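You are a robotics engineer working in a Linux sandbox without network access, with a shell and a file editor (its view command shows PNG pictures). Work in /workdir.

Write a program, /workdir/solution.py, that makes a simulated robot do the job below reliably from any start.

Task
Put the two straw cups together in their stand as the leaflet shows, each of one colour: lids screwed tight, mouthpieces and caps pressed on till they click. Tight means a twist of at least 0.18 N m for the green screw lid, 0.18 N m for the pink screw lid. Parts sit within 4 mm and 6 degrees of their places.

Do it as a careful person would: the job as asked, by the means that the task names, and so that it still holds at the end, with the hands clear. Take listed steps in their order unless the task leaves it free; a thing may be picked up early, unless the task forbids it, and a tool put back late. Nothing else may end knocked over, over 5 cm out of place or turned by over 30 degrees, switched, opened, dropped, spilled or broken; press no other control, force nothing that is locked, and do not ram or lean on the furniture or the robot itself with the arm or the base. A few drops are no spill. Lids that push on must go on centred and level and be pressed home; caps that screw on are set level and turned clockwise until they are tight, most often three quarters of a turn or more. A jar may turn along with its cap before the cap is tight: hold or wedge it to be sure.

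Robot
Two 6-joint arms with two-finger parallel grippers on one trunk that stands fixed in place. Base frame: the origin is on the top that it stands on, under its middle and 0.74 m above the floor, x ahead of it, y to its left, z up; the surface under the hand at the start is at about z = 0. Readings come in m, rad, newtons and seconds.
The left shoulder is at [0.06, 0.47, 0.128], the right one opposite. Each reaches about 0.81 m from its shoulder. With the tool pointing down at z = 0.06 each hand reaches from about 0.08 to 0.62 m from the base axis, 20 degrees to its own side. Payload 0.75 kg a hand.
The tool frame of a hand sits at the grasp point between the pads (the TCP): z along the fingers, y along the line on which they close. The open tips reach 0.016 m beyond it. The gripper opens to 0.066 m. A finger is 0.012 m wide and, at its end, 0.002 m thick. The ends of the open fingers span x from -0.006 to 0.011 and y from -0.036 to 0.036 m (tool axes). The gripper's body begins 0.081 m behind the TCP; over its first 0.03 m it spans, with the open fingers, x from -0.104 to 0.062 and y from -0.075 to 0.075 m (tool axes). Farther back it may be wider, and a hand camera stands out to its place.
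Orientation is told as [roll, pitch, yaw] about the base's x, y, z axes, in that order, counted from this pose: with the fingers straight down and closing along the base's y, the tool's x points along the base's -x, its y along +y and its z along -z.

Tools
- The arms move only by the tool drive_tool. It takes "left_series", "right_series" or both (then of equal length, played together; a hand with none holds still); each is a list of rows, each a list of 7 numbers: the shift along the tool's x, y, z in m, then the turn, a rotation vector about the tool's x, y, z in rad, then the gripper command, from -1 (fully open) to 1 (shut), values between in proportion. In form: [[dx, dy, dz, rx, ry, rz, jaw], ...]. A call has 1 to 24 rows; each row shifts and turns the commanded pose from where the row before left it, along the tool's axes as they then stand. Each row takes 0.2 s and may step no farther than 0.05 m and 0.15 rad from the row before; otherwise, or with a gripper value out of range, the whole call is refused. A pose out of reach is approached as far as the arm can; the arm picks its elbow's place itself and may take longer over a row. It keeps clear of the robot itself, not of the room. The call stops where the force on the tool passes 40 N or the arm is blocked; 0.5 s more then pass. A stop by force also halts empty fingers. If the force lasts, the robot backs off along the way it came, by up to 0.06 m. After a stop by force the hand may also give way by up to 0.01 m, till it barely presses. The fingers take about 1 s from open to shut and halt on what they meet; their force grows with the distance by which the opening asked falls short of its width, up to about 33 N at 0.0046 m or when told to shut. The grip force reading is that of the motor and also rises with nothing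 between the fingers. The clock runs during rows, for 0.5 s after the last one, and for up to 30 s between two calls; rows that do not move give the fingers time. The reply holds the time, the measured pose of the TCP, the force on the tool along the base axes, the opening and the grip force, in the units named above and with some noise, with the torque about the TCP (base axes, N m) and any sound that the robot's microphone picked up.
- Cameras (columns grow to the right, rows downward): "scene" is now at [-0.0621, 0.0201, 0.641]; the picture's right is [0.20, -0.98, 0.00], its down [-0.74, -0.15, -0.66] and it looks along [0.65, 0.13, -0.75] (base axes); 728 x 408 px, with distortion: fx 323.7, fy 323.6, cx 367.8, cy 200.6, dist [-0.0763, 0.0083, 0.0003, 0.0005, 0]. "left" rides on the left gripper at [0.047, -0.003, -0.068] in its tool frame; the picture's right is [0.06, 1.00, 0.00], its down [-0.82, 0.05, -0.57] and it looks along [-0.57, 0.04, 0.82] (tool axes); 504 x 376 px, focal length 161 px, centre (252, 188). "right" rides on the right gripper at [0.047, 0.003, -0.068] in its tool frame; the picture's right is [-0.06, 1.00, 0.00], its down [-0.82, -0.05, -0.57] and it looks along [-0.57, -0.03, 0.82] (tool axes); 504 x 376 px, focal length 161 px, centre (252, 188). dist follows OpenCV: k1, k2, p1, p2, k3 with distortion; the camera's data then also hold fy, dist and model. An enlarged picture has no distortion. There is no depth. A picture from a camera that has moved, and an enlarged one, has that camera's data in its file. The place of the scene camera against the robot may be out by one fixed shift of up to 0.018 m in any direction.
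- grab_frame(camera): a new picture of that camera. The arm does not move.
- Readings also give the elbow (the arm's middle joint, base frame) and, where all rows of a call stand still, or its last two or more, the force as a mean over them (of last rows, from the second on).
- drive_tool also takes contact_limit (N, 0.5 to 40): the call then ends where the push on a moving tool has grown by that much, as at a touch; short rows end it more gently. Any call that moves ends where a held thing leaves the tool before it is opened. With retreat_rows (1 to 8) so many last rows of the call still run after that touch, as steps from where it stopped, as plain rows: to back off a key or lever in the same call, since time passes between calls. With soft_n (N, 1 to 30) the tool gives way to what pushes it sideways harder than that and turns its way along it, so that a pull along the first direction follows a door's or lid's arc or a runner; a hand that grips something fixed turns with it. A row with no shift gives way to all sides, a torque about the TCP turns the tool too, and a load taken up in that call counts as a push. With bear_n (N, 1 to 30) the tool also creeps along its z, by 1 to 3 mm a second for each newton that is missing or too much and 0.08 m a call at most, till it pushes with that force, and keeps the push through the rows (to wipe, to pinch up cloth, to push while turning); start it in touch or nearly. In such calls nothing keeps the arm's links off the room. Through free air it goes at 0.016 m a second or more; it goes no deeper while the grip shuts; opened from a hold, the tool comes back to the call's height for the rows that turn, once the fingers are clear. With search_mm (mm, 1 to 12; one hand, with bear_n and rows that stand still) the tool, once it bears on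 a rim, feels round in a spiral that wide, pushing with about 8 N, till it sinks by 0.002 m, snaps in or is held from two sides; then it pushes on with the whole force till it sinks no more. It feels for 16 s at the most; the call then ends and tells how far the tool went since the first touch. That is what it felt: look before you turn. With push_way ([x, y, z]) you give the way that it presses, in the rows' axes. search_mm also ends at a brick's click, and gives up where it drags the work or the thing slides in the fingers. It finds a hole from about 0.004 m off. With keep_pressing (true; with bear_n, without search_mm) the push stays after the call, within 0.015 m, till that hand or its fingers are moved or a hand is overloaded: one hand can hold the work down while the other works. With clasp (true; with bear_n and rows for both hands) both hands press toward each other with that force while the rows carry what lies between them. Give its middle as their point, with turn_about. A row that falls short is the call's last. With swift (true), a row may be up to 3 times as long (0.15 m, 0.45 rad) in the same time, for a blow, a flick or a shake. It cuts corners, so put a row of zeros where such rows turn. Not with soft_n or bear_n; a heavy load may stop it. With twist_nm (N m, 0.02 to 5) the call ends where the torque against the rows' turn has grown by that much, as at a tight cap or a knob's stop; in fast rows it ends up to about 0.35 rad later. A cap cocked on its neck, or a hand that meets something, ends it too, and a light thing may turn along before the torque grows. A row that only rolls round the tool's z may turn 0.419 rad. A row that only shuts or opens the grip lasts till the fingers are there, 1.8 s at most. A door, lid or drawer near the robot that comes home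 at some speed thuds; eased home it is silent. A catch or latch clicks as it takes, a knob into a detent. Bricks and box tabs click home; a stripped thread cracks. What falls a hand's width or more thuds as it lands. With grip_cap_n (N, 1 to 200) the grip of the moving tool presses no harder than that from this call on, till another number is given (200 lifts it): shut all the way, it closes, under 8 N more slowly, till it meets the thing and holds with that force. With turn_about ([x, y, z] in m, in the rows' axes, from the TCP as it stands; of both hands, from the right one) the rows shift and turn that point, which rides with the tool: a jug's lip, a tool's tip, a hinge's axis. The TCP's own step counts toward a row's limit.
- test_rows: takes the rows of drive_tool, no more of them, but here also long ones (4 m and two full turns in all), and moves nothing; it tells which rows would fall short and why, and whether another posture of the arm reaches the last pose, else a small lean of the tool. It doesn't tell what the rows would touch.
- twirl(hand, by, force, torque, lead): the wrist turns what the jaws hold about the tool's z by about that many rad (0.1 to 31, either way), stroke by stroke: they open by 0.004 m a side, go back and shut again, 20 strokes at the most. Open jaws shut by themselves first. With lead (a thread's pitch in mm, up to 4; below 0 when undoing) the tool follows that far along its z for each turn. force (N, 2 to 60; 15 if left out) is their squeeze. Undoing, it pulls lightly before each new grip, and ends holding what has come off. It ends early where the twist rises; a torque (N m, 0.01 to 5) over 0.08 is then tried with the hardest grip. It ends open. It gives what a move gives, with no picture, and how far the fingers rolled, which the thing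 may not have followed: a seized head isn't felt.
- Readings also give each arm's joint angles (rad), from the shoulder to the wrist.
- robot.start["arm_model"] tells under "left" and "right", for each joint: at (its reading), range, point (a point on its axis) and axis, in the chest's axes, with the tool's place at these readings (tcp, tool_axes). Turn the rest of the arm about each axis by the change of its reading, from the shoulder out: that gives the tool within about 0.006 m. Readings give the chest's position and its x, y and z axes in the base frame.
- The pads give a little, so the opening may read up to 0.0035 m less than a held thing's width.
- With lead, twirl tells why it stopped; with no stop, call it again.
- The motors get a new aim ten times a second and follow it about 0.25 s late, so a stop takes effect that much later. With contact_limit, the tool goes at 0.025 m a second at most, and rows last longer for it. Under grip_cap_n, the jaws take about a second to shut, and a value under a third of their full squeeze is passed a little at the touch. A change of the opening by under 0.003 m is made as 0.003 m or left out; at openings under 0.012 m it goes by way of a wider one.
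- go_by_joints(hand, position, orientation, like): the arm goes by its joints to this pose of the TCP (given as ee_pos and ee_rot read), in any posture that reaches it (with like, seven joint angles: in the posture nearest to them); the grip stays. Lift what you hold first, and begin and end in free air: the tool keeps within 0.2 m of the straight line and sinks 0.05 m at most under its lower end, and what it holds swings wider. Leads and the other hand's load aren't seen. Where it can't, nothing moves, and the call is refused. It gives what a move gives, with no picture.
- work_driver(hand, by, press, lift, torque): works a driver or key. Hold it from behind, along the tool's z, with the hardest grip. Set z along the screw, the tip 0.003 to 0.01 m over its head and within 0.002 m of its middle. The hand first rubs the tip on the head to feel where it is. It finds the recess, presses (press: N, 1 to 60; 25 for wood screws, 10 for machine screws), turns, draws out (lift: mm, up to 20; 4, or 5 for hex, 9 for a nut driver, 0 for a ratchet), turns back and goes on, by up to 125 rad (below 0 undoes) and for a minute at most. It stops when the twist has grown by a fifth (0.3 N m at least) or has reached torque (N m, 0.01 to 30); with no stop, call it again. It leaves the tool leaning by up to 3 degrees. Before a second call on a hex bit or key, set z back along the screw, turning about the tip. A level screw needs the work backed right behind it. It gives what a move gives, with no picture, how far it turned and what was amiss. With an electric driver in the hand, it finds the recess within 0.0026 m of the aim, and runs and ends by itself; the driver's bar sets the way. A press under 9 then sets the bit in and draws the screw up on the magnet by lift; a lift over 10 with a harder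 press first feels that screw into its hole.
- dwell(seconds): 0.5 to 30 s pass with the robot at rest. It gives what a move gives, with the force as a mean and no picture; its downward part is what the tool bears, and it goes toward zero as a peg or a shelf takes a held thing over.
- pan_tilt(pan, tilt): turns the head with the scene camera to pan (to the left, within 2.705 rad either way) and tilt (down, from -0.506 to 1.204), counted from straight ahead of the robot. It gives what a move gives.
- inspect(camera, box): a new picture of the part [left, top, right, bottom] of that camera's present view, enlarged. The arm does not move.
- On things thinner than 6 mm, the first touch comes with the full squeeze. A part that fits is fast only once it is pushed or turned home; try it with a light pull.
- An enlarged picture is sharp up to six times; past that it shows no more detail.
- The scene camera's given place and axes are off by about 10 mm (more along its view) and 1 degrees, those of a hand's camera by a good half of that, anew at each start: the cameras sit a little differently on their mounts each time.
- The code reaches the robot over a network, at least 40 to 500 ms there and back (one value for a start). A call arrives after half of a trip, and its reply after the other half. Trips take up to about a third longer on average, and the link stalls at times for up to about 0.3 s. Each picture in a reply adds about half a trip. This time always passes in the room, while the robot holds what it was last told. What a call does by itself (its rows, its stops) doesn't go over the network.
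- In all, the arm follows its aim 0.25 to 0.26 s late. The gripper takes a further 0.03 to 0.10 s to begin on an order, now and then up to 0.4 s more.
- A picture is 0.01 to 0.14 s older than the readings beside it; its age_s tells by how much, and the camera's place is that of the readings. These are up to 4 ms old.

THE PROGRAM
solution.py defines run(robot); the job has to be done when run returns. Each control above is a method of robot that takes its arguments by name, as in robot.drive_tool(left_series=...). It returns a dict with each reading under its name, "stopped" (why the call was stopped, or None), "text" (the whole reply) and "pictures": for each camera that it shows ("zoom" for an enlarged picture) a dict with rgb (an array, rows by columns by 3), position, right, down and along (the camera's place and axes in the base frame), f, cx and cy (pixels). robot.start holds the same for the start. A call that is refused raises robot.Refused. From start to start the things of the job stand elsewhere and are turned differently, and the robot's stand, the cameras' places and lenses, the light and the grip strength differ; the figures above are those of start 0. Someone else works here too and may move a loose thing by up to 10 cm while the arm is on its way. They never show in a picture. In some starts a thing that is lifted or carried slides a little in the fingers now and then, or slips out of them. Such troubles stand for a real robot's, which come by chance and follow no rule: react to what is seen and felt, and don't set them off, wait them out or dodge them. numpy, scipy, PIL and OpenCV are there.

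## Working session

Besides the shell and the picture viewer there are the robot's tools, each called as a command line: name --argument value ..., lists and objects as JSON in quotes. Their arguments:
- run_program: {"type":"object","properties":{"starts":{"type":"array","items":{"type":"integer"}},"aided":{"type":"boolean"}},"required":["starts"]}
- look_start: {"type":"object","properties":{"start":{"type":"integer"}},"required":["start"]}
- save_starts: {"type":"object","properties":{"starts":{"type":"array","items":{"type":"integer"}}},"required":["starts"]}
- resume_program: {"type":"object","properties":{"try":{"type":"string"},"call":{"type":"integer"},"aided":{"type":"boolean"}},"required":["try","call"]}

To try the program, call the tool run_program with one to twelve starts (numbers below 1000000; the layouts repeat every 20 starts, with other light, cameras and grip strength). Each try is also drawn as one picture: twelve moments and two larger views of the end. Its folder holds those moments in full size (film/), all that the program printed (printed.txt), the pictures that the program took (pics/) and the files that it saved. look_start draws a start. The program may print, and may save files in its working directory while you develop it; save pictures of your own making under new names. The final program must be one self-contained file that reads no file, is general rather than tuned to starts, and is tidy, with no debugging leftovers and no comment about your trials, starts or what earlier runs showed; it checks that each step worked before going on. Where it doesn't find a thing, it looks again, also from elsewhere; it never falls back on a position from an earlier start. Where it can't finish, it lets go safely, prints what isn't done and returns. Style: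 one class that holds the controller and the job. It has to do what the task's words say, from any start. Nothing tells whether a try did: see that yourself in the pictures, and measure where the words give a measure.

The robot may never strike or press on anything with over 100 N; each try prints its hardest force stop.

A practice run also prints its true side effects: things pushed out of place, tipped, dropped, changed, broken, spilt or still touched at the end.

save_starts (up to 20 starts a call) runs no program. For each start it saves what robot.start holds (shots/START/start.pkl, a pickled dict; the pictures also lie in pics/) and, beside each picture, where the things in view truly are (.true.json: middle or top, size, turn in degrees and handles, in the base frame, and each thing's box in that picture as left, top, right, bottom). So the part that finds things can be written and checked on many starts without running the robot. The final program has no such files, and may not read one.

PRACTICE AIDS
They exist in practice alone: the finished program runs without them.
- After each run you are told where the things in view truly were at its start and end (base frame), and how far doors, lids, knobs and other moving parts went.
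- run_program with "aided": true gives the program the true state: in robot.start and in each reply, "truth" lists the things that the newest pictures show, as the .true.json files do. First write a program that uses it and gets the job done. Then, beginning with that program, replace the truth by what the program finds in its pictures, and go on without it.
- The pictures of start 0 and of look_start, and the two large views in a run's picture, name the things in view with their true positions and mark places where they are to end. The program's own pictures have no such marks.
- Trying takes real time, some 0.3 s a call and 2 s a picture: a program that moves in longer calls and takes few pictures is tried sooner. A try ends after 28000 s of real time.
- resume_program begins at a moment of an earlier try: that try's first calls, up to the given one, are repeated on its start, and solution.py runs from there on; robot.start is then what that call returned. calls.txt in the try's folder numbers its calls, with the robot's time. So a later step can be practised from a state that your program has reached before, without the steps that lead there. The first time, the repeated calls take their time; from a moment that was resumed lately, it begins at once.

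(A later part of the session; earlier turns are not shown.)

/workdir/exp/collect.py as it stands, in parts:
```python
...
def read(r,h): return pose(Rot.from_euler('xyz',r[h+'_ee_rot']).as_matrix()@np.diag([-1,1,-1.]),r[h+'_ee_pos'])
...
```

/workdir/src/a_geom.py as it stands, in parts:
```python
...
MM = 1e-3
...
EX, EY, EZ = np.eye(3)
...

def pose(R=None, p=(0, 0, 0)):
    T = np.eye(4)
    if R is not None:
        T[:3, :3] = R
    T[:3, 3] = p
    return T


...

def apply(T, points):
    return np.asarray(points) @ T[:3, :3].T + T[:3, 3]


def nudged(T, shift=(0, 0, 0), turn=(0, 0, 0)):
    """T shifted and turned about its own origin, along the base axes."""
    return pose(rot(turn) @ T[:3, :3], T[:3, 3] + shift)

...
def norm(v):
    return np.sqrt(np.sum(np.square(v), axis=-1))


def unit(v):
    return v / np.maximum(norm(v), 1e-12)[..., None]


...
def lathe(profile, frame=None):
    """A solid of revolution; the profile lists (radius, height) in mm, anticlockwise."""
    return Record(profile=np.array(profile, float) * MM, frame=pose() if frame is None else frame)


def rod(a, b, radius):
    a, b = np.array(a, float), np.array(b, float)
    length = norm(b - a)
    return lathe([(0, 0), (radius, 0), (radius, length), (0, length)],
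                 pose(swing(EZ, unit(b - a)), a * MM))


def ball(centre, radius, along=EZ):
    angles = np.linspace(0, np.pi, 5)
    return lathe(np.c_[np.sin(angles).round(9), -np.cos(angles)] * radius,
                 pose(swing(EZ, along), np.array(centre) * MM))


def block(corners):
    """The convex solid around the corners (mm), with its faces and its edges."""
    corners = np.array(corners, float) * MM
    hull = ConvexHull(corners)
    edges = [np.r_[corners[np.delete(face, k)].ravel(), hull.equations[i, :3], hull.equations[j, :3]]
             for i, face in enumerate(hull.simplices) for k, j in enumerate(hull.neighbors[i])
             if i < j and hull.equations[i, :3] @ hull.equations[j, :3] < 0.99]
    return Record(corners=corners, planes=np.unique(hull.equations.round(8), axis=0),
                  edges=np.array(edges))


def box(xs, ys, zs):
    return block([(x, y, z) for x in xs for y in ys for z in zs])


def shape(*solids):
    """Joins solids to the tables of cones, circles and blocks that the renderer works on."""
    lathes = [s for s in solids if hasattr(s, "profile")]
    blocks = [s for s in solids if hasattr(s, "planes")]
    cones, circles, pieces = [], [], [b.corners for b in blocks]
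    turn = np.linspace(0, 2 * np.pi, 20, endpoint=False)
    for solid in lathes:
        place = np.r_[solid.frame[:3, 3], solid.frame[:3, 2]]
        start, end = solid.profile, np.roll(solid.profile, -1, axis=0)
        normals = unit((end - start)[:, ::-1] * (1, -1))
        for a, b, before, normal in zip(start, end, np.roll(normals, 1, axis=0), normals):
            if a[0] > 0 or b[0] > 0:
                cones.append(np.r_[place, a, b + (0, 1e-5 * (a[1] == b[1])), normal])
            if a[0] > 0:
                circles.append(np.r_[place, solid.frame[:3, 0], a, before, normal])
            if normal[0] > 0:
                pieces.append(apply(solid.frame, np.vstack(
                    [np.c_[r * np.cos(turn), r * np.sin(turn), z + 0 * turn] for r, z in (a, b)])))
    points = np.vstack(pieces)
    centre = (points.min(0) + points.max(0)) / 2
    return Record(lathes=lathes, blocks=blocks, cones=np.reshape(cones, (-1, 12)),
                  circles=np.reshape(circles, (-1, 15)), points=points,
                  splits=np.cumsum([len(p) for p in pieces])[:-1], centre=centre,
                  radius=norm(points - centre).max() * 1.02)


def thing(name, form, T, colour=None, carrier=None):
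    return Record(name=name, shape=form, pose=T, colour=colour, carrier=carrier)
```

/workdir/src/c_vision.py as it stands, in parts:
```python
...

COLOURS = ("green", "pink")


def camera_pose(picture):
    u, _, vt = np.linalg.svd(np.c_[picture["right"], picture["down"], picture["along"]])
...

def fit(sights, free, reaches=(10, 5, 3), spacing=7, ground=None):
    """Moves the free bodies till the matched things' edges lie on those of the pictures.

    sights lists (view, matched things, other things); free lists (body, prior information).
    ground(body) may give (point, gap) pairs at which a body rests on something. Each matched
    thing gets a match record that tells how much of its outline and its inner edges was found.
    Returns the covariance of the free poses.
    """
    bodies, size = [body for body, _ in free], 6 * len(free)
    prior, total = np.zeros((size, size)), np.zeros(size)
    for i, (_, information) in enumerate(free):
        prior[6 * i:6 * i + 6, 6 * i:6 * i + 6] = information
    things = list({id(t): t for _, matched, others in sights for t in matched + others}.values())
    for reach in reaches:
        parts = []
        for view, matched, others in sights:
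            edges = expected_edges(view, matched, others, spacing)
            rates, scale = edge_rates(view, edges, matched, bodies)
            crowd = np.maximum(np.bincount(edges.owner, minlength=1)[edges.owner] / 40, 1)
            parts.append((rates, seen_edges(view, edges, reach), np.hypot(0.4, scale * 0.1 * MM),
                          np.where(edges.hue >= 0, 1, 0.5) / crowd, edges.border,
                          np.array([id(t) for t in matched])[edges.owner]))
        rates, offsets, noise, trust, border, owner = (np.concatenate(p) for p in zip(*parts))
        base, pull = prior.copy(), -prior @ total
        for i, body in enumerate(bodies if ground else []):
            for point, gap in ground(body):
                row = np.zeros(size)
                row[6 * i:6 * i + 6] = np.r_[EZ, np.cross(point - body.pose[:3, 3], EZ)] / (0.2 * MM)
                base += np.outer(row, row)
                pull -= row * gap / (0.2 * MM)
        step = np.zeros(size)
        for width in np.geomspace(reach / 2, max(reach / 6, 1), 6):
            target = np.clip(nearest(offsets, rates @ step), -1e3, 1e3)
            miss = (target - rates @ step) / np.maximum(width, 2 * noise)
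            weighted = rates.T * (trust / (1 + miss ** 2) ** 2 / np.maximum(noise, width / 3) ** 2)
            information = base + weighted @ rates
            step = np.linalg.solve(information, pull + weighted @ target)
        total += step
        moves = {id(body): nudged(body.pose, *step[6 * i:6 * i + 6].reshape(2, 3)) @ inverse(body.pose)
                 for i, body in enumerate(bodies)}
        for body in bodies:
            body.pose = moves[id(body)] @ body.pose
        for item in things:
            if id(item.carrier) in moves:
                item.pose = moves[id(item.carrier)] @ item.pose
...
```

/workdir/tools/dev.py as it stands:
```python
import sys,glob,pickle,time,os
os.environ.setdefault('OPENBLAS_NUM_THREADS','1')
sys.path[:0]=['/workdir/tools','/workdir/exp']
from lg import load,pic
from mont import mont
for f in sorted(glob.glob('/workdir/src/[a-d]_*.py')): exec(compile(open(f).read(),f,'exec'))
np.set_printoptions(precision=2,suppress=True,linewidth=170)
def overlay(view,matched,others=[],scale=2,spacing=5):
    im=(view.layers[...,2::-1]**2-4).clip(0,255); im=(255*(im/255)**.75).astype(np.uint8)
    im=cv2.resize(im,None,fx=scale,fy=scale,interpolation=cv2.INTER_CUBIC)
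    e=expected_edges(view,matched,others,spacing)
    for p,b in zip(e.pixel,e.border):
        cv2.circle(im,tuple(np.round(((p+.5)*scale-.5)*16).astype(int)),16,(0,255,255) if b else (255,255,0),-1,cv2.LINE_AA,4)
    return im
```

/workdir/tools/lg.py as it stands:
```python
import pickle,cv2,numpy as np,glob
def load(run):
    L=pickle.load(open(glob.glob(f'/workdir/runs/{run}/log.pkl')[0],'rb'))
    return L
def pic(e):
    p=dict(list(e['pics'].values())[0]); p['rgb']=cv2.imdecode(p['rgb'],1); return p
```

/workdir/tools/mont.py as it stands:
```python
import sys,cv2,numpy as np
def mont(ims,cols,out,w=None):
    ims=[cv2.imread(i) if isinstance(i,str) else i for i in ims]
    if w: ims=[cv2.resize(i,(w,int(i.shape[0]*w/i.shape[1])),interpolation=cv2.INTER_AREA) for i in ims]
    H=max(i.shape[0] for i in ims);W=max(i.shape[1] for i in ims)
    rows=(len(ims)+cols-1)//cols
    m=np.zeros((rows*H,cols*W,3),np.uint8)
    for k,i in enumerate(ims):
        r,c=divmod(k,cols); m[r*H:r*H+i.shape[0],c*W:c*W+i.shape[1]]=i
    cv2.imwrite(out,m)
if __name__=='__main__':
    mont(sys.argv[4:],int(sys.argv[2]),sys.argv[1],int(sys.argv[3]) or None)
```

```bash
cd /workdir; cat exp/collect.py; cat tools/fing.py; cat shots/0/pics/*scene*.true.json | head -c 3000; ls shots/0 shots/0/pics
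```

```text
import pickle, time, numpy as np, cv2
from scipy.spatial.transform import Rotation as Rot
def Rz(a): c,s=np.cos(a),np.sin(a); return np.array([[c,-s,0],[s,c,0],[0,0,1.]])
def Ry(a): c,s=np.cos(a),np.sin(a); return np.array([[c,0,s],[0,1,0],[-s,0,c]])
def Rx(a): c,s=np.cos(a),np.sin(a); return np.array([[1,0,0],[0,c,-s],[0,s,c]])
SH={'left':np.array([.0598,.47,.128]),'right':np.array([.0598,-.47,.128])}
L1,L2,L3,A0=.30587,.3,.1997,.196
def pose(R,p):
    T=np.eye(4);T[:3,:3]=R;T[:3,3]=p;return T
def fk(h,q):
    R3=Rz(q[0])@Ry(q[1]+q[2]); R=R3@Rz(q[3])@Ry(q[4])@Rz(q[5])
    return pose(R,SH[h]+Rz(q[0])@Ry(q[1]+A0)[:,2]*L1+R3[:,2]*L2+R[:,2]*L3)
def ik(h,T):
    w=T[:3,3]-T[:3,2]*L3-SH[h]; q1=np.arctan2(w[1],w[0]); r=np.hypot(w[0],w[1]); d=np.linalg.norm(w)
    c=(d*d-L1*L1-L2*L2)/(2*L1*L2)
    if abs(c)>1: return None
    e=np.arccos(c); a=np.arctan2(r,w[2])-np.arctan2(L2*np.sin(e),L1+L2*c)
    q2=a-A0;q3=e+A0
    M=(Rz(q1)@Ry(q2+q3)).T@T[:3,:3]
    return np.array([q1,q2,q3,np.arctan2(M[1,2],M[0,2]),np.arccos(np.clip(M[2,2],-1,1)),np.arctan2(M[2,1],-M[2,0])])
def read(r,h): return pose(Rot.from_euler('xyz',r[h+'_ee_rot']).as_matrix()@np.diag([-1,1,-1.]),r[h+'_ee_pos'])
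def ok(q): return q is not None and -1.7<q[1]<1.15 and .45<q[2]<2.9 and abs(q[3])<2.6 and .3<q[4]<2.1 and abs(q[5])<2.95
class B:
    def __init__(s,robot):
        s.r=robot; s.last=robot.start; s.cmd={h:read(s.last,h) for h in SH}; s.jaw={h:-1 for h in SH}; s.log=[]
        s.scene=robot.start['pictures']['scene']
    def call(s,name,tag=None,**k):
        r=getattr(s.r,name)(**k)
        if 'left_ee_pos' in r: s.last=r
        e={a:b for a,b in r.items() if a!='pictures'}
        e['pics']={c:{**p,'rgb':cv2.imencode('.png',p['rgb'])[1]} for c,p in r['pictures'].items()}
        e.update(call=name,tag=tag,args=k,cmd={h:s.cmd[h].copy() for h in SH},last={a:b for a,b in s.last.items() if a not in('pictures','truth','text')})
        s.log.append(e); return r
    def save(s): pickle.dump(s.log,open('log.pkl','wb'))
    def path(s,h,Ts,tag=None,**k):
        for i in range(0,len(Ts),24):
            rows=[]
            for T in Ts[i:i+24]:
                D=np.linalg.inv(s.cmd[h])@T; s.cmd[h]=T
                rows.append([*map(float,D[:3,3]),*map(float,Rot.from_matrix(D[:3,:3]).as_rotvec()),s.jaw[h]])
            r=s.call('drive_tool',tag,**{h+'_series':rows},**k)
            if r['stopped']: print('STOP',r['stopped']); s.cmd[h]=read(r,h); break
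        return r
    def goq(s,h,q,tag=None,speed=1):
        q0=ik(h,s.cmd[h]); n=1
        while True:
            Ts=[fk(h,q0+(q-q0)*t) for t in np.linspace(0,1,n+1)]
            Ds=[np.linalg.inv(a)@b for a,b in zip(Ts,Ts[1:])]
            if all(np.linalg.norm(D[:3,3])<.048*speed and Rot.from_matrix(D[:3,:3]).magnitude()<.145*speed for D in Ds) and abs(q-q0).max()/n<.25: break
            n+=1
        return s.path(h,Ts[1:]+[Ts[-1]]*2,tag)
    def go(s,h,T,tag=None,speed=1): return s.goq(h,ik(h,T),tag,speed)
    def zoom(s,p,half,tag=None):
        c=s.scene; d=np.array(p)-c['position']; z=d@c['along']; x,y=d@c['right']/z,d@c['down']/z
        r2=x*x+y*y; k=1+c['dist'][0]*r2+c['dist'][1]*r2*r2
        u,v=c['cx']+c['f']*x*k,c['cy']+c['f']*y*k; w=max(c['f']*half/z,33)
        box=[int(max(u-w,0)),int(max(v-w,0)),int(min(u+w,728)),int(min(v+w,408))]
        if box[2]-box[0]<10 or box[3]-box[1]<10: return
        return s.call('inspect',tag,camera='scene',box=box)
DOWN=np.diag([-1,1,-1.])
def run(robot):
    b=B(robot); rng=np.random.default_rng(1)
    try:
        for h,sg in(('left',1),('right',-1)):
            T=b.cmd[h].copy();T[2,3]=max(T[2,3],.25)
            if ok(ik(h,T)): b.go(h,T)
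            b.go(h,pose(DOWN,[.28,sg*.56,.28]))
        b.call('pan_tilt',pan=0.05,tilt=1.0); r=b.call('grab_frame','full',camera='scene'); b.scene=r['pictures']['scene']
        truth={t['name']:t for t in r['truth']}
        for x in (100,280,460):
            for y in (100,220): b.call('inspect','tile',camera='scene',box=[x-20,y-10,x+210,y+120])
        for n,t in truth.items():
            if n.split()[0] in('green','pink'): b.zoom(t['centre'],.065,n)
        c=np.array(truth['pink screw lid']['centre'])+[.085,.29,0]
        for d in [(0,.07,0),(0,-.07,0),(.078,.285,0),(.078,.18,.02),(.078,-.18,.02),(-.1,0,0)]: b.zoom(c+d,.065,'fixed')
        for h,sg in(('left',1),('right',-1)):
            b.go(h,pose(DOWN,[.28,sg*.25,.2]))
            for j in(-1,0,.8,-1):
                b.jaw[h]=j; b.path(h,[b.cmd[h]]); b.call('grab_frame',('fing',h),camera=h); b.call('inspect',('fingz',h),camera=h,box=[172,120,352,250])
            if h=='left':
                for a in(0,.8,1.57,2.4,-.8,-1.57):
                    b.go(h,pose(Rz(-1.0+a)@DOWN,[.3,.1,.17])); b.zoom([.3,.1,.27],.15,('grip',h)); b.call('grab_frame',('cal',h),camera=h)
            n=0; qs=[]
            while len(qs)<16:
                p=np.array([rng.uniform(.15,.42),c[1]+sg*rng.uniform(-.1,.3),rng.uniform(.17,.24)])
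                tilt=rng.uniform(0,1.3); az=rng.uniform(-3.14,3.14)
                R=Rz(az)@Ry(tilt)@Rz(rng.uniform(-3.14,3.14))@DOWN
                T=pose(R,p); q=ik(h,T)
                if not ok(q): continue
                d=c-p; d/=np.linalg.norm(d)
                box=np.array([[x,y,z] for x in(-.11,.065) for y in(-.08,.08) for z in(-.08,-.2)])@R.T+p
                if d@R@np.array([-.8,0,.6])<.7 or box[:,2].min()<.15 or box[:,0].max()>.48 or box[:,0].min()<.05: continue
                qs.append(q)
            q=ik(h,b.cmd[h])
            while qs:
                i=int(np.argmin([abs(x-q).max() for x in qs])); q=qs.pop(i)
                b.goq(h,q); b.call('grab_frame',('cal',h),camera=h); b.zoom((b.cmd[h]@[0,0,-.07,1])[:3],.14,('grip',h))
                if len(qs)%5==0:
                    for s in(1,-1):
                        b.goq(h,q+s*np.array([.04,-.03,-.03,.06,.06,.06])); b.goq(h,q,speed=.3); b.call('grab_frame',('cal',h),camera=h)
            b.go(h,pose(DOWN,[.28,sg*.3,.28]));b.go(h,pose(DOWN,[.28,sg*.56,.28]))
    finally: b.save()
from kin2 import *
CAL={}
for k,i in enumerate((9,2,5,12)):
    L=load(f'005_start{i}')
    for j,h in enumerate(('left','right')):
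        H=[x for x in SS[k]['H'] if x['h']==h]; M0=inverse(H[0]['T'])@H[0]['cam']
        def model(p,T): return pose(rot(np.r_[p[15:17],0]*DEG),base.SH[h]+p[6:9]*MM)@pose(p=-base.SH[h])@base.fk(h,base.ik(h,T)+p[:6]*DEG)
        def res(p): 
            M=nudged(M0,p[9:12]*MM,p[12:15]*DEG)
            return np.r_[np.ravel([difference(model(p,x['T']),x['true']@inverse(M))/U*W for x in H]),p/np.r_[[2]*6,[4]*3,[5]*3,[.5]*5]]
        p=least_squares(lambda p:res(p-10),np.full(17,10.),diff_step=1e-4).x-10; M=nudged(M0,p[9:12]*MM,p[12:15]*DEG)
        CAL[i,h]=dict(M=M,cam=SS[k]['cam'],fing=[(pic(e),e['last'][h+'_finger_gap']) for e in L if e['tag'] in(('fing',h),('fingz',h))],
            grip=[(list(e['pics'].values())[0],model(p,base.read(e['last'],h)),base.ik(h,base.read(e['last'],h))+p[:6]*DEG) for e in L if e['tag']==('grip',h)])
        P,gap=CAL[i,h]['fing'][1]; v=view_of(P,Record(pose=pose()),M)
        g=cv2.GaussianBlur(P['rgb'].max(2),(0,0),1); out=[]
        for s in(-1,1):
            def onplane(px):
                r=rays(v,px); return (M[:3,3]+r*((s*gap/2-M[1,3])/r[...,1:2]))/MM
            def edge(a,b):
                t=np.linspace(0,1,200)[:,None]; X=np.array(a)*(1-t)+np.array(b)*t; px=project(v,np.c_[X[:,0]*MM,0*t+s*gap/2,X[:,1]*MM])[0]
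                pr=sample(v.layers,px[None])[0,:,:3].sum(1); return X[np.argmax(pr[10:]-pr[:-10])+5]
            out+=[edge((3,10),(3,22))[1],edge((2,10),(-10,10))[0],edge((0,0),(-14,0))[0]]
        print(i,h,p[9:12],np.array(out))
        if (i,h)==(9,'left'):
            s=-1; P,gap=CAL[i,h]['fing'][0]; v=view_of(P,Record(pose=pose()),M)
            px=lambda a:(np.array(a)+.5)/3-.5+[0,140]
            print(onplane(px([(595,65),(599,103),(418,545),(372,570),(385,203),(260,205),(170,262),(140,350),(150,405),(305,700),(560,142),(395,525),(210,360)]))[:,[0,2]].round(1).tolist())
            for a,b in[((225,177),(385,187)),((585,65),(664,70)),((0,403),(120,405)),((295,442),(495,480)),((40,185),(190,208))]:
                r1,r2=rays(v,px(a)),rays(v,px(b)); t=np.linalg.lstsq(np.c_[r1,-r2],[0,-.0165,0],rcond=None)[0]; print((M[:3,3]+r1*t[0]+[0,.033,0])/MM)
pickle.dump(CAL,open('cal.pkl','wb'))
{"time_s": 0.0, "things": [{"name": "green cup", "centre": [0.324, 0.402, 0.055], "size": [0.06, 0.06, 0.092], "yaw": 107.0, "tilt": 0, "foot_top_z": [0.009, 0.101], "box": [216, 197, 250, 240]}, {"name": "green handle ring", "centre": [0.45, 0.418, 0.016], "size": [0.121, 0.065, 0.047], "yaw": -69.0, "tilt": 53, "foot_top_z": [-0.024, 0.056], "box": [231, 179, 277, 200]}, {"name": "green valve straw", "centre": [0.193, 0.188, 0.021], "size": [0.05, 0.05, 0.114], "yaw": -86.0, "tilt": 81, "foot_top_z": [-0.017, 0.059], "box": [290, 273, 316, 323]}, {"name": "pink cup", "centre": [0.184, 0.047, 0.055], "size": [0.06, 0.06, 0.092], "yaw": 169.0, "tilt": 0, "foot_top_z": [0.009, 0.101], "box": [358, 284, 390, 329]}, {"name": "pink handle ring", "centre": [0.388, -0.235, 0.039], "size": [0.121, 0.065, 0.047], "yaw": -90.0, "tilt": 0, "foot_top_z": [0.015, 0.062], "box": [486, 230, 543, 258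]}, {"name": "pink valve straw", "centre": [0.455, -0.158, 0.021], "size": [0.05, 0.05, 0.114], "yaw": -55.0, "tilt": 81, "foot_top_z": [-0.022, 0.064], "box": [459, 205, 495, 242]}, {"name": "green screw lid", "centre": [0.101, 0.323, 0.014], "size": [0.06, 0.06, 0.027], "yaw": -161.0, "tilt": 0, "foot_top_z": [0.0, 0.027], "box": [209, 310, 244, 345]}, {"name": "green mouthpiece", "centre": [0.189, -0.052, 0.017], "size": [0.017, 0.017, 0.038], "yaw": -89.0, "tilt": 90, "foot_top_z": [0.007, 0.028], "box": [420, 311, 429, 333]}, {"name": "green dust cap", "centre": [0.265, 0.249, 0.031], "size": [0.045, 0.045, 0.056], "yaw": 163.0, "tilt": 90, "foot_top_z": [0.005, 0.058], "box": [275, 246, 305, 273]}, {"name": "pink screw lid", "centre": [0.225, -0.24, 0.023], "size": [0.06, 0.06, 0.027], "yaw": -90.0, "tilt": 0, "foot_top_z": [0.009, 0.036], "box": [502, 304, 537, 339]}, {"name": "pink mouthpiece", "centre": [0.285, -0.15, 0.017], "size": [0.017, 0.017, 0.038], "yaw": -94.0, "tilt": 90, "foot_top_z": [0.007, 0.028], "box": [470, 277, 479, 296]}, {"name": "pink dust cap", "centre": [0.205, -0.087, 0.031], "size": [0.045, 0.045, 0.056], "yaw": 131.0, "tilt": 90, "foot_top_z": [0.002, 0.06], "box": [428, 299, 462, 334]}, {"name": "yellow t-shirt", "centre": [0.286, 0.668, 0.032], "corners": [[0.186, 0.597, 0.004], [0.235, 0.567, 0.004], [0.403, 0.715, 0.008], [0.33, 0.767, 0.002]], "top_z": 0.111, "own_corners": [[0.29, 0.589, 0.001], [0.282, 0.661, 0.001], [0.384, 0.717, 0.001], [0.209, 0.613, 0.001]], "lies_open": 0.21, "neck": [0.309, 0.752, 0.005], "box": [92, 187, 173, 265]}]}shots/0:
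pics
start.pkl

shots/0/pics:
000_left.json
000_left.png
000_left.true.json
000_right.json
000_right.png
000_right.true.json
000_scene.json
000_scene.png
000_scene.true.json
```

View /workdir/start0/pics/000_scene.png

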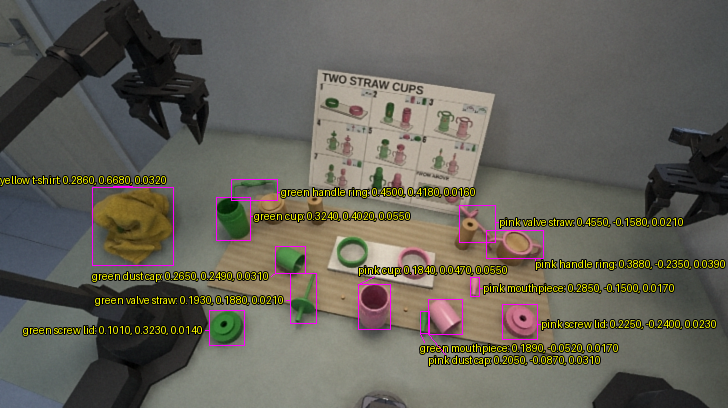

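```bash
cd /workdir; python3 - <<'E'
import re
s=open('src/a_geom.py').read()
s=s.replace('''def pose(R=None, p=(0, 0, 0)):
    T = np.eye(4)
    if R is not None:
        T[:3, :3] = R
    T[:3, 3] = p
    return T
''','''def about(axis, angles):
    """Rotation matrices about one axis, for any array of angles."""
    angles, cross = np.asarray(angles, float)[..., None, None], np.cross(np.eye(3), axis)
    return np.eye(3) + np.sin(angles) * cross + (1 - np.cos(angles)) * (cross @ cross)


def pose(R=np.eye(3), p=(0, 0, 0)):
    T = np.zeros(np.broadcast_shapes(np.shape(R)[:-2], np.shape(p)[:-1]) + (4, 4))
    T[..., :3, :3], T[..., :3, 3], T[..., 3, 3] = R, p, 1
    return T
''')
s=s.replace('''def apply(T, points):
    return np.asarray(points) @ T[:3, :3].T + T[:3, 3]
''','''def apply(T, points):
    return np.asarray(points) @ T[:3, :3].T + T[:3, 3]


def apply_each(Ts, points):
    return points @ Ts[:, :3, :3].swapaxes(1, 2) + Ts[:, None, :3, 3]
''')
i=s.index('def ball('); j=s.index('def block(')
s=s[:i]+s[j:]
i=s.index('def shape(')
s=s[:i]+'''def shape(*solids):
    """Joins solids to the tables that the renderer and the collision test work on."""
    lathes = [s for s in solids if hasattr(s, "profile")]
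    blocks = [s for s in solids if hasattr(s, "planes")]
    cones, circles, pieces = [], [], [b.corners for b in blocks]
    bounds = [(pose(p=(p.min(0) + p.max(0)) / 2), np.ptp(p, axis=0) / 2) for p in pieces]
    skin = list(pieces)
    spokes = about(EZ, np.arange(20) * np.pi / 10)[:, :, 0]
    for solid in lathes:
        place = np.r_[solid.frame[:3, 3], solid.frame[:3, 2]]
        start, end = solid.profile, np.roll(solid.profile, -1, axis=0)
        normals = unit((end - start)[:, ::-1] * (1, -1))
        for a, b, before, normal in zip(start, end, np.roll(normals, 1, axis=0), normals):
            if a[0] > 0 or b[0] > 0:
                cones.append(np.r_[place, a, b + (0, 1e-5 * (a[1] == b[1])), normal])
            if a[0] > 0:
                circles.append(np.r_[place, solid.frame[:3, 0], a, before, normal])
            if normal[0] > 0:
                hoops = [apply(solid.frame, spokes * r + EZ * z)
                         for r, z in np.linspace(a, b, 2 + int(norm(b - a) / 0.015))]
                pieces.append(np.vstack([hoops[0], hoops[-1]]))
                skin.append(np.vstack(hoops)[::1 if a[0] > 0.015 else 5])
                bounds.append((solid.frame @ pose(p=EZ * (a[1] + b[1]) / 2),
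                               (max(a[0], b[0]), np.inf, (b[1] - a[1]) / 2)))
    points = np.vstack(pieces)
    centre = (points.min(0) + points.max(0)) / 2
    return Record(blocks=blocks, cones=np.reshape(cones, (-1, 12)), circles=np.reshape(circles, (-1, 15)),
                  points=points, splits=np.cumsum([len(p) for p in pieces])[:-1], skin=np.vstack(skin),
                  frames=np.array([T for T, _ in bounds]), halves=np.array([h for _, h in bounds]),
                  centre=centre, radius=norm(points - centre).max() * 1.02)


def thing(name, form, T, colour=None, carrier=None):
    return Record(name=name, shape=form, pose=T, colour=colour, carrier=carrier)


def without(things, *left_out):
    return [item for item in things if not any(item is other for other in left_out)]


def middle_of(item):
    return apply(item.pose, item.shape.centre)


def clearance(points, radii, things, limit=0.03):
    """How far each ball keeps from the things, up to limit; hollow things count as solid."""
    frames = np.concatenate([item.pose @ item.shape.frames for item in things])
    halves = np.concatenate([item.shape.halves for item in things])
    flat = np.ascontiguousarray(points.reshape(-1, 3).T, np.float32)
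    radii = np.broadcast_to(radii, points.shape[:-1]).ravel()
    result = np.full(len(radii), limit)
    if not len(radii):
        return result.reshape(points.shape[:-1])
    low, high = flat - radii.astype(np.float32), flat + radii.astype(np.float32)
    lowest, highest = low.min(1), high.max(1)
    for T, half in zip(frames, halves):
        is_round = np.isinf(half[1])
        extent = np.abs(T[:3, :3]) @ (half[[0, 0, 2]] if is_round else half) + limit
        start, end = np.float32(T[:3, 3] - extent), np.float32(T[:3, 3] + extent)
        if np.any(start > highest) or np.any(end < lowest):
            continue
        near = np.flatnonzero(np.all((high > start[:, None]) & (low < end[:, None]), 0))
        local = np.abs((flat[:, near].T - T[:3, 3]) @ T[:3, :3])
        if is_round:
            local[:, 0] = np.hypot(local[:, 0], local[:, 1])
        local -= half
        distance = norm(np.maximum(local, 0)) + np.minimum(local.max(1), 0)
        result[near] = np.minimum(result[near], distance - radii[near])
    return result.reshape(points.shape[:-1])


'''
open('src/a_geom.py','w').write(s)
E
cat > src/b_parts.py <<'E'
# ---------------------------------------------------------------------------- the kit, in mm

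def handle_ring():
    solids = [lathe([(26.7, 0), (32.5, 0), (32.5, 6), (26.7, 6)])]
    bend = [(31, 3), (47.5, 3), (53.2, 0.2), (55.8, -7.1), (56.8, -25.9), (46.7, -37.5)]
    for side in (1, -1):
        path = np.array([(side * x, 0, z) for x, z in bend], float)
        solids += [rod(a, b + unit(b - a) * 0.8, 3.5) for a, b in zip(path, path[1:])]
    return shape(*solids)


COLOURS = ("green", "pink")
CUP, RING, STRAW, LID, MOUTHPIECE, CAP = KINDS = (
    "cup", "handle ring", "valve straw", "screw lid", "mouthpiece", "dust cap")
SHAPES = {
    CUP: shape(lathe([(0, 0), (24.6, 0), (26.5, 2), (30, 72), (26, 72), (26, 92), (23.6, 92), (23.6, 3),
                      (0, 3)])),
    RING: handle_ring(),
    STRAW: shape(lathe([(2.5, 0), (3.5, 0), (3.5, 77), (22.9, 77), (22.9, 79.6), (25.2, 79.6), (25.2, 81.7),
                        (4.95, 81.7), (4.95, 113), (4.6, 114), (2.7, 114)])),
    LID: shape(lathe([(27, 0), (29.8, 0), (29.8, 18.8), (18.9, 18.8), (18.9, 26.8), (6.5, 26.8), (6.5, 16.3),
                      (27, 16.3)])),
    MOUTHPIECE: shape(lathe([(6.4, 0), (8.5, 0), (8.5, 17.8), (4.8, 24.1), (4.1, 38), (2.6, 38), (2.6, 16),
                             (6.4, 16)])),
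    CAP: shape(lathe([(20.6, 0), (22, 0), (22.3, 40.1), (19.9, 49.5), (13.2, 56), (0, 56), (0, 54),
                      (20.6, 42)])),
}
RESTING_TILTS = {CUP: (0, 87, 180), RING: (0, 53, 180), STRAW: (0, 75, 123), LID: (0, 90, 180),
                 MOUTHPIECE: (0, 90), CAP: (0, 90, 180)}

BOARD = shape(box((-135, 135), (-359.5, 359.5), (0, 9)))
PLATE = shape(box((-45.4, 45.4), (-114, 114), (11.3, 19)))
SOCKET = shape(lathe([(28.2, 0), (34, 0), (34, 20), (30.2, 20), (28.2, 18)]))
RING_POST = shape(lathe([(0, 9), (31, 9), (31, 55), (24.5, 55), (24.5, 58), (0, 58)]))
STRAW_POST = shape(lathe([(5.5, 9), (16.9, 9), (16.9, 87), (5.5, 87)]))
PIN = shape(rod((0, 0, 9), (0, 0, 16.3), 3.9))
LEAFLET = shape(box((0, 2), (-210, 210), (0, 297)))
TABLE = shape(box((-2000, 2000), (-2000, 2000), (-500, 0)))
WALL = shape(box((0, 500), (-2000, 2000), (0, 2000)))
MAST = shape(rod((0, 0, 0), (0, 0, 25), 58), rod((-20, 0, 0), (-20, 0, 520), 45),
             rod((-40, 0, 520), (-40, 0, 720), 110))


def fixtures_on(board, colours):
    """The board with its posts and the stand; colours names the left and the right socket's."""
    def fixed(name, form, colour, *place):
        return thing(name, form, board.pose @ pose(p=np.array(place) * MM), colour, board)

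    things = [fixed("board", BOARD, "wood", 0, 0, 0), fixed("plate", PLATE, "white", 0, 0, 0)]
    for side, colour in zip((1, -1), colours):
        things += [fixed("socket", SOCKET, colour, 0, 68 * side, 19),
                   fixed("ring post", RING_POST, "wood", 78, 285.3 * side, 0),
                   fixed("straw post", STRAW_POST, "wood", 85, 175.1 * side, 0),
                   fixed("pin", PIN, "wood", -100, 65 * side, 0)]
    return things


E
python3 - <<'E'
s=open('/workdir/src/c_vision.py').read()
s=s.replace('''COLOURS = ("green", "pink")


''','')
s=s.replace('def fit(sights, free, reaches=(10, 5, 3), spacing=7, ground=None):','def fit(sights, free, reaches=(10, 5, 3), spacing=7):')
s=s.replace('''    ground(body) may give (point, gap) pairs at which a body rests on something. Each matched
    thing gets a match record that tells how much of its outline and its inner edges was found.
    Returns the covariance of the free poses.
''','''    Each matched thing gets a match record that tells how much of its outline and its inner edges
    was found. Returns the covariance of the free poses.
''')
i=s.index('        base, pull = prior.copy()'); j=s.index('        step = np.zeros(size)')
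s=s[:i]+s[j:]
s=s.replace('information = base + weighted @ rates','information = prior + weighted @ rates').replace('pull + weighted @ target','weighted @ target - prior @ total')
open('/workdir/src/c_vision.py','w').write(s)
E
cd tools; python3 - <<'E'
from dev import *
L=load('005_start9')
for e in L[:14]:
    print(e['call'],e['tag'],e['args'] if e['call']!='drive_tool' else '', {k:(v if k!='rgb' else '') for k,v in list(e['pics'].values())[0].items()} if e['pics'] else '')
print({k:v for k,v in L[3].items() if k not in('args','last','truth','cmd')})
E
```

```text
drive_tool None  
drive_tool None  
drive_tool None  
drive_tool None  
pan_tilt None {'pan': 0.05, 'tilt': 1.0} 
grab_frame full {'camera': 'scene'} {'position': array([-0.07,  0.  ,  0.63]), 'right': array([ 0.05, -1.  ,  0.  ]), 'down': array([-0.84, -0.04, -0.54]), 'along': array([ 0.54,  0.03, -0.84]), 'f': 319.6, 'cx': 367.8, 'cy': 200.6, 'fy': 319.5, 'dist': array([-0.08,  0.01,  0.  ,  0.  ,  0.  ]), 'model': 'radial', 'age_s': 0.042, 'rgb': ''}
inspect tile {'camera': 'scene', 'box': [80, 90, 310, 220]} {'position': array([-0.07,  0.  ,  0.63]), 'right': array([ 0.05, -1.  ,  0.  ]), 'down': array([-0.84, -0.04, -0.54]), 'along': array([ 0.54,  0.03, -0.84]), 'f': 919.1, 'cx': 894.6, 'cy': 346.6, 'age_s': 0.027, 'rgb': ''}
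inspect tile {'camera': 'scene', 'box': [80, 210, 310, 340]} {'position': array([-0.07,  0.  ,  0.63]), 'right': array([ 0.05, -1.  ,  0.  ]), 'down': array([-0.84, -0.04, -0.54]), 'along': array([ 0.54,  0.03, -0.84]), 'f': 913.0, 'cx': 893.5, 'cy': -25.4, 'age_s': 0.026, 'rgb': ''}
inspect tile {'camera': 'scene', 'box': [260, 90, 490, 220]} {'position': array([-0.07,  0.  ,  0.63]), 'right': array([ 0.05, -1.  ,  0.  ]), 'down': array([-0.84, -0.04, -0.54]), 'along': array([ 0.54,  0.03, -0.84]), 'f': 985.1, 'cx': 341.0, 'cy': 348.2, 'age_s': 0.028, 'rgb': ''}
inspect tile {'camera': 'scene', 'box': [260, 210, 490, 340]} {'position': array([-0.07,  0.  ,  0.63]), 'right': array([ 0.05, -1.  ,  0.  ]), 'down': array([-0.84, -0.04, -0.54]), 'along': array([ 0.54,  0.03, -0.84]), 'f': 977.5, 'cx': 341.1, 'cy': -28.8, 'age_s': 0.024, 'rgb': ''}
inspect tile {'camera': 'scene', 'box': [440, 90, 670, 220]} {'position': array([-0.07,  0.  ,  0.63]), 'right': array([ 0.05, -1.  ,  0.  ]), 'down': array([-0.84, -0.04, -0.54]), 'along': array([ 0.54,  0.03, -0.84]), 'f': 911.2, 'cx': -206.7, 'cy': 346.0, 'age_s': 0.026, 'rgb': ''}
inspect tile {'camera': 'scene', 'box': [440, 210, 670, 340]} {'position': array([-0.07,  0.  ,  0.63]), 'right': array([ 0.05, -1.  ,  0.  ]), 'down': array([-0.84, -0.04, -0.54]), 'along': array([ 0.54,  0.03, -0.84]), 'f': 905.2, 'cx': -205.3, 'cy': -24.4, 'age_s': 0.052, 'rgb': ''}
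inspect green cup {'camera': 'scene', 'box': [295, 177, 361, 243]} {'position': array([-0.07,  0.  ,  0.63]), 'right': array([ 0.05, -1.  ,  0.  ]), 'down': array([-0.84, -0.04, -0.54]), 'along': array([ 0.54,  0.03, -0.84]), 'f': 1967.4, 'cx': 610.2, 'cy': 146.2, 'age_s': 0.054, 'rgb': ''}
inspect green handle ring {'camera': 'scene', 'box': [224, 92, 290, 158]} {'position': array([-0.07,  0.  ,  0.63]), 'right': array([ 0.05, -1.  ,  0.  ]), 'down': array([-0.84, -0.04, -0.54]), 'along': array([ 0.54,  0.03, -0.84]), 'f': 1904.9, 'cx': 1037.4, 'cy': 664.4, 'age_s': 0.047, 'rgb': ''}
{'stopped': None, 'text': "time: 9.8\nleft_ee_pos: [0.2812, 0.5591, 0.2776]\nleft_ee_rot: [-0.016, 0.003, 0.0]\nleft_contact_force: [2.8, 0.1, 2.3]\nleft_mean force: [3.43, 1.14, 1.56]\nleft_torque: [0.03, 0.0, 0.02]\nleft_finger_gap: 0.0659\nleft_grasp_force: 0.0\nleft_joint angles: [-0.394, -0.379, 0.0, 1.787, 0.014, 1.744, -0.393]\nleft_elbow: [0.0092, 0.449, 0.4289]\nright_ee_pos: [0.2831, -0.5609, 0.2766]\nright_ee_rot: [0.016, 0.005, 0.004]\nright_contact_force: [4.7, -1.3, 1.8]\nright_mean force: [3.85, -1.84, 2.45]\nright_torque: [-0.1, -0.09, -0.03]\nright_finger_gap: 0.0659\nright_grasp_force: 0.1\nright_joint angles: [-0.398, -0.37, 0.0, 1.784, 0.012, 1.74, -0.4]\nright_elbow: [0.0111, -0.4489, 0.4292]\nright joints allow a turn about the tool's z of: [3.316, -2.618]\nchest position: [0.0, -0.0001, 0.1282]\nchest axes: [[1.0, 0.0, 0.0], [0.0, 1.0, 0.0], [0.0, 0.0, 1.0]]\nhead pan, tilt: [0.047, 0.897]", 'time': 9.8, 'left_ee_pos': [0.2812, 0.5591, 0.2776], 'left_ee_rot': [-0.016, 0.003, 0.0], 'left_contact_force': [2.8, 0.1, 2.3], 'left_mean force': [3.43, 1.14, 1.56], 'left_torque': [0.03, 0.0, 0.02], 'left_finger_gap': 0.0659, 'left_grasp_force': 0.0, 'left_joint angles': [-0.394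, -0.379, 0.0, 1.787, 0.014, 1.744, -0.393], 'left_elbow': [0.0092, 0.449, 0.4289], 'right_ee_pos': [0.2831, -0.5609, 0.2766], 'right_ee_rot': [0.016, 0.005, 0.004], 'right_contact_force': [4.7, -1.3, 1.8], 'right_mean force': [3.85, -1.84, 2.45], 'right_torque': [-0.1, -0.09, -0.03], 'right_finger_gap': 0.0659, 'right_grasp_force': 0.1, 'right_joint angles': [-0.398, -0.37, 0.0, 1.784, 0.012, 1.74, -0.4], 'right_elbow': [0.0111, -0.4489, 0.4292], "right joints allow a turn about the tool's z of": [3.316, -2.618], 'chest position': [0.0, -0.0001, 0.1282], 'chest axes': [[1.0, 0.0, 0.0], [0.0, 1.0, 0.0], [0.0, 0.0, 1.0]], 'head pan, tilt': [0.047, 0.897], 'pics': {}, 'call': 'drive_tool', 'tag': None}
```

```bash
cd /workdir; wc -l src/*; tail -5 src/b_parts.py; grep -n "^def " src/a_geom.py src/c_vision.py; ls runs
```

```text
  190 src/a_geom.py
   57 src/b_parts.py
  297 src/c_vision.py
  544 total
                   fixed("straw post", STRAW_POST, "wood", 85, 175.1 * side, 0),
                   fixed("pin", PIN, "wood", -100, 65 * side, 0)]
    return things


src/a_geom.py:20:def rot(vector):
src/a_geom.py:24:def rotvec(R):
src/a_geom.py:33:def about(axis, angles):
src/a_geom.py:39:def pose(R=np.eye(3), p=(0, 0, 0)):
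src/a_geom.py:45:def inverse(T):
src/a_geom.py:49:def apply(T, points):
src/a_geom.py:53:def apply_each(Ts, points):
src/a_geom.py:57:def nudged(T, shift=(0, 0, 0), turn=(0, 0, 0)):
src/a_geom.py:62:def difference(A, B):
src/a_geom.py:67:def norm(v):
src/a_geom.py:71:def unit(v):
src/a_geom.py:75:def swing(a, b):
src/a_geom.py:83:def tilt_of(T):
src/a_geom.py:87:def wrapped(angle, period=2 * np.pi):
src/a_geom.py:93:def lathe(profile, frame=None):
src/a_geom.py:98:def rod(a, b, radius):
src/a_geom.py:105:def block(corners):
src/a_geom.py:116:def box(xs, ys, zs):
src/a_geom.py:120:def shape(*solids):
src/a_geom.py:152:def thing(name, form, T, colour=None, carrier=None):
src/a_geom.py:156:def without(things, *left_out):
src/a_geom.py:160:def middle_of(item):
src/a_geom.py:164:def clearance(points, radii, things, limit=0.03):
src/c_vision.py:3:def camera_pose(picture):
src/c_vision.py:8:def colour_maps(image):
src/c_vision.py:18:def view_of(picture, body, mount=None):
src/c_vision.py:27:def eye_of(view):
src/c_vision.py:31:def project(view, points):
src/c_vision.py:38:def rays(view, pixels):
src/c_vision.py:43:def on_level(view, pixels, height):
src/c_vision.py:49:def hit_cones(cones, eye, ray):
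src/c_vision.py:70:def hit_block(planes, eye, ray):
src/c_vision.py:79:def cast(things, eye, ray):
src/c_vision.py:100:def spread(counts):
src/c_vision.py:107:def contour(item, view, spacing):
src/c_vision.py:151:def expected_edges(view, matched, others, spacing):
src/c_vision.py:182:def sample(layers, pixels):
src/c_vision.py:188:def seen_edges(view, edges, reach):
src/c_vision.py:209:def edge_rates(view, edges, matched, bodies):
src/c_vision.py:223:def nearest(offsets, expected):
src/c_vision.py:227:def stiffness(shift, turn):
src/c_vision.py:232:def fit(sights, free, reaches=(10, 5, 3), spacing=7):
src/c_vision.py:279:def best_shift(view, matched, others, reach):
002_start0
003_start0
005_start12
005_start2
005_start5
005_start9
006_start11
006_start9
```

```bash
cd /workdir; python3 tools/mont.py pics/a.png 4 480 $(for i in 1 2 3 4 5 6 7 8 9 10 11 12 13 14 15 16 17 18 19 0; do echo shots/$i/pics/000_scene.png; done)
```

```text
(no output)
```

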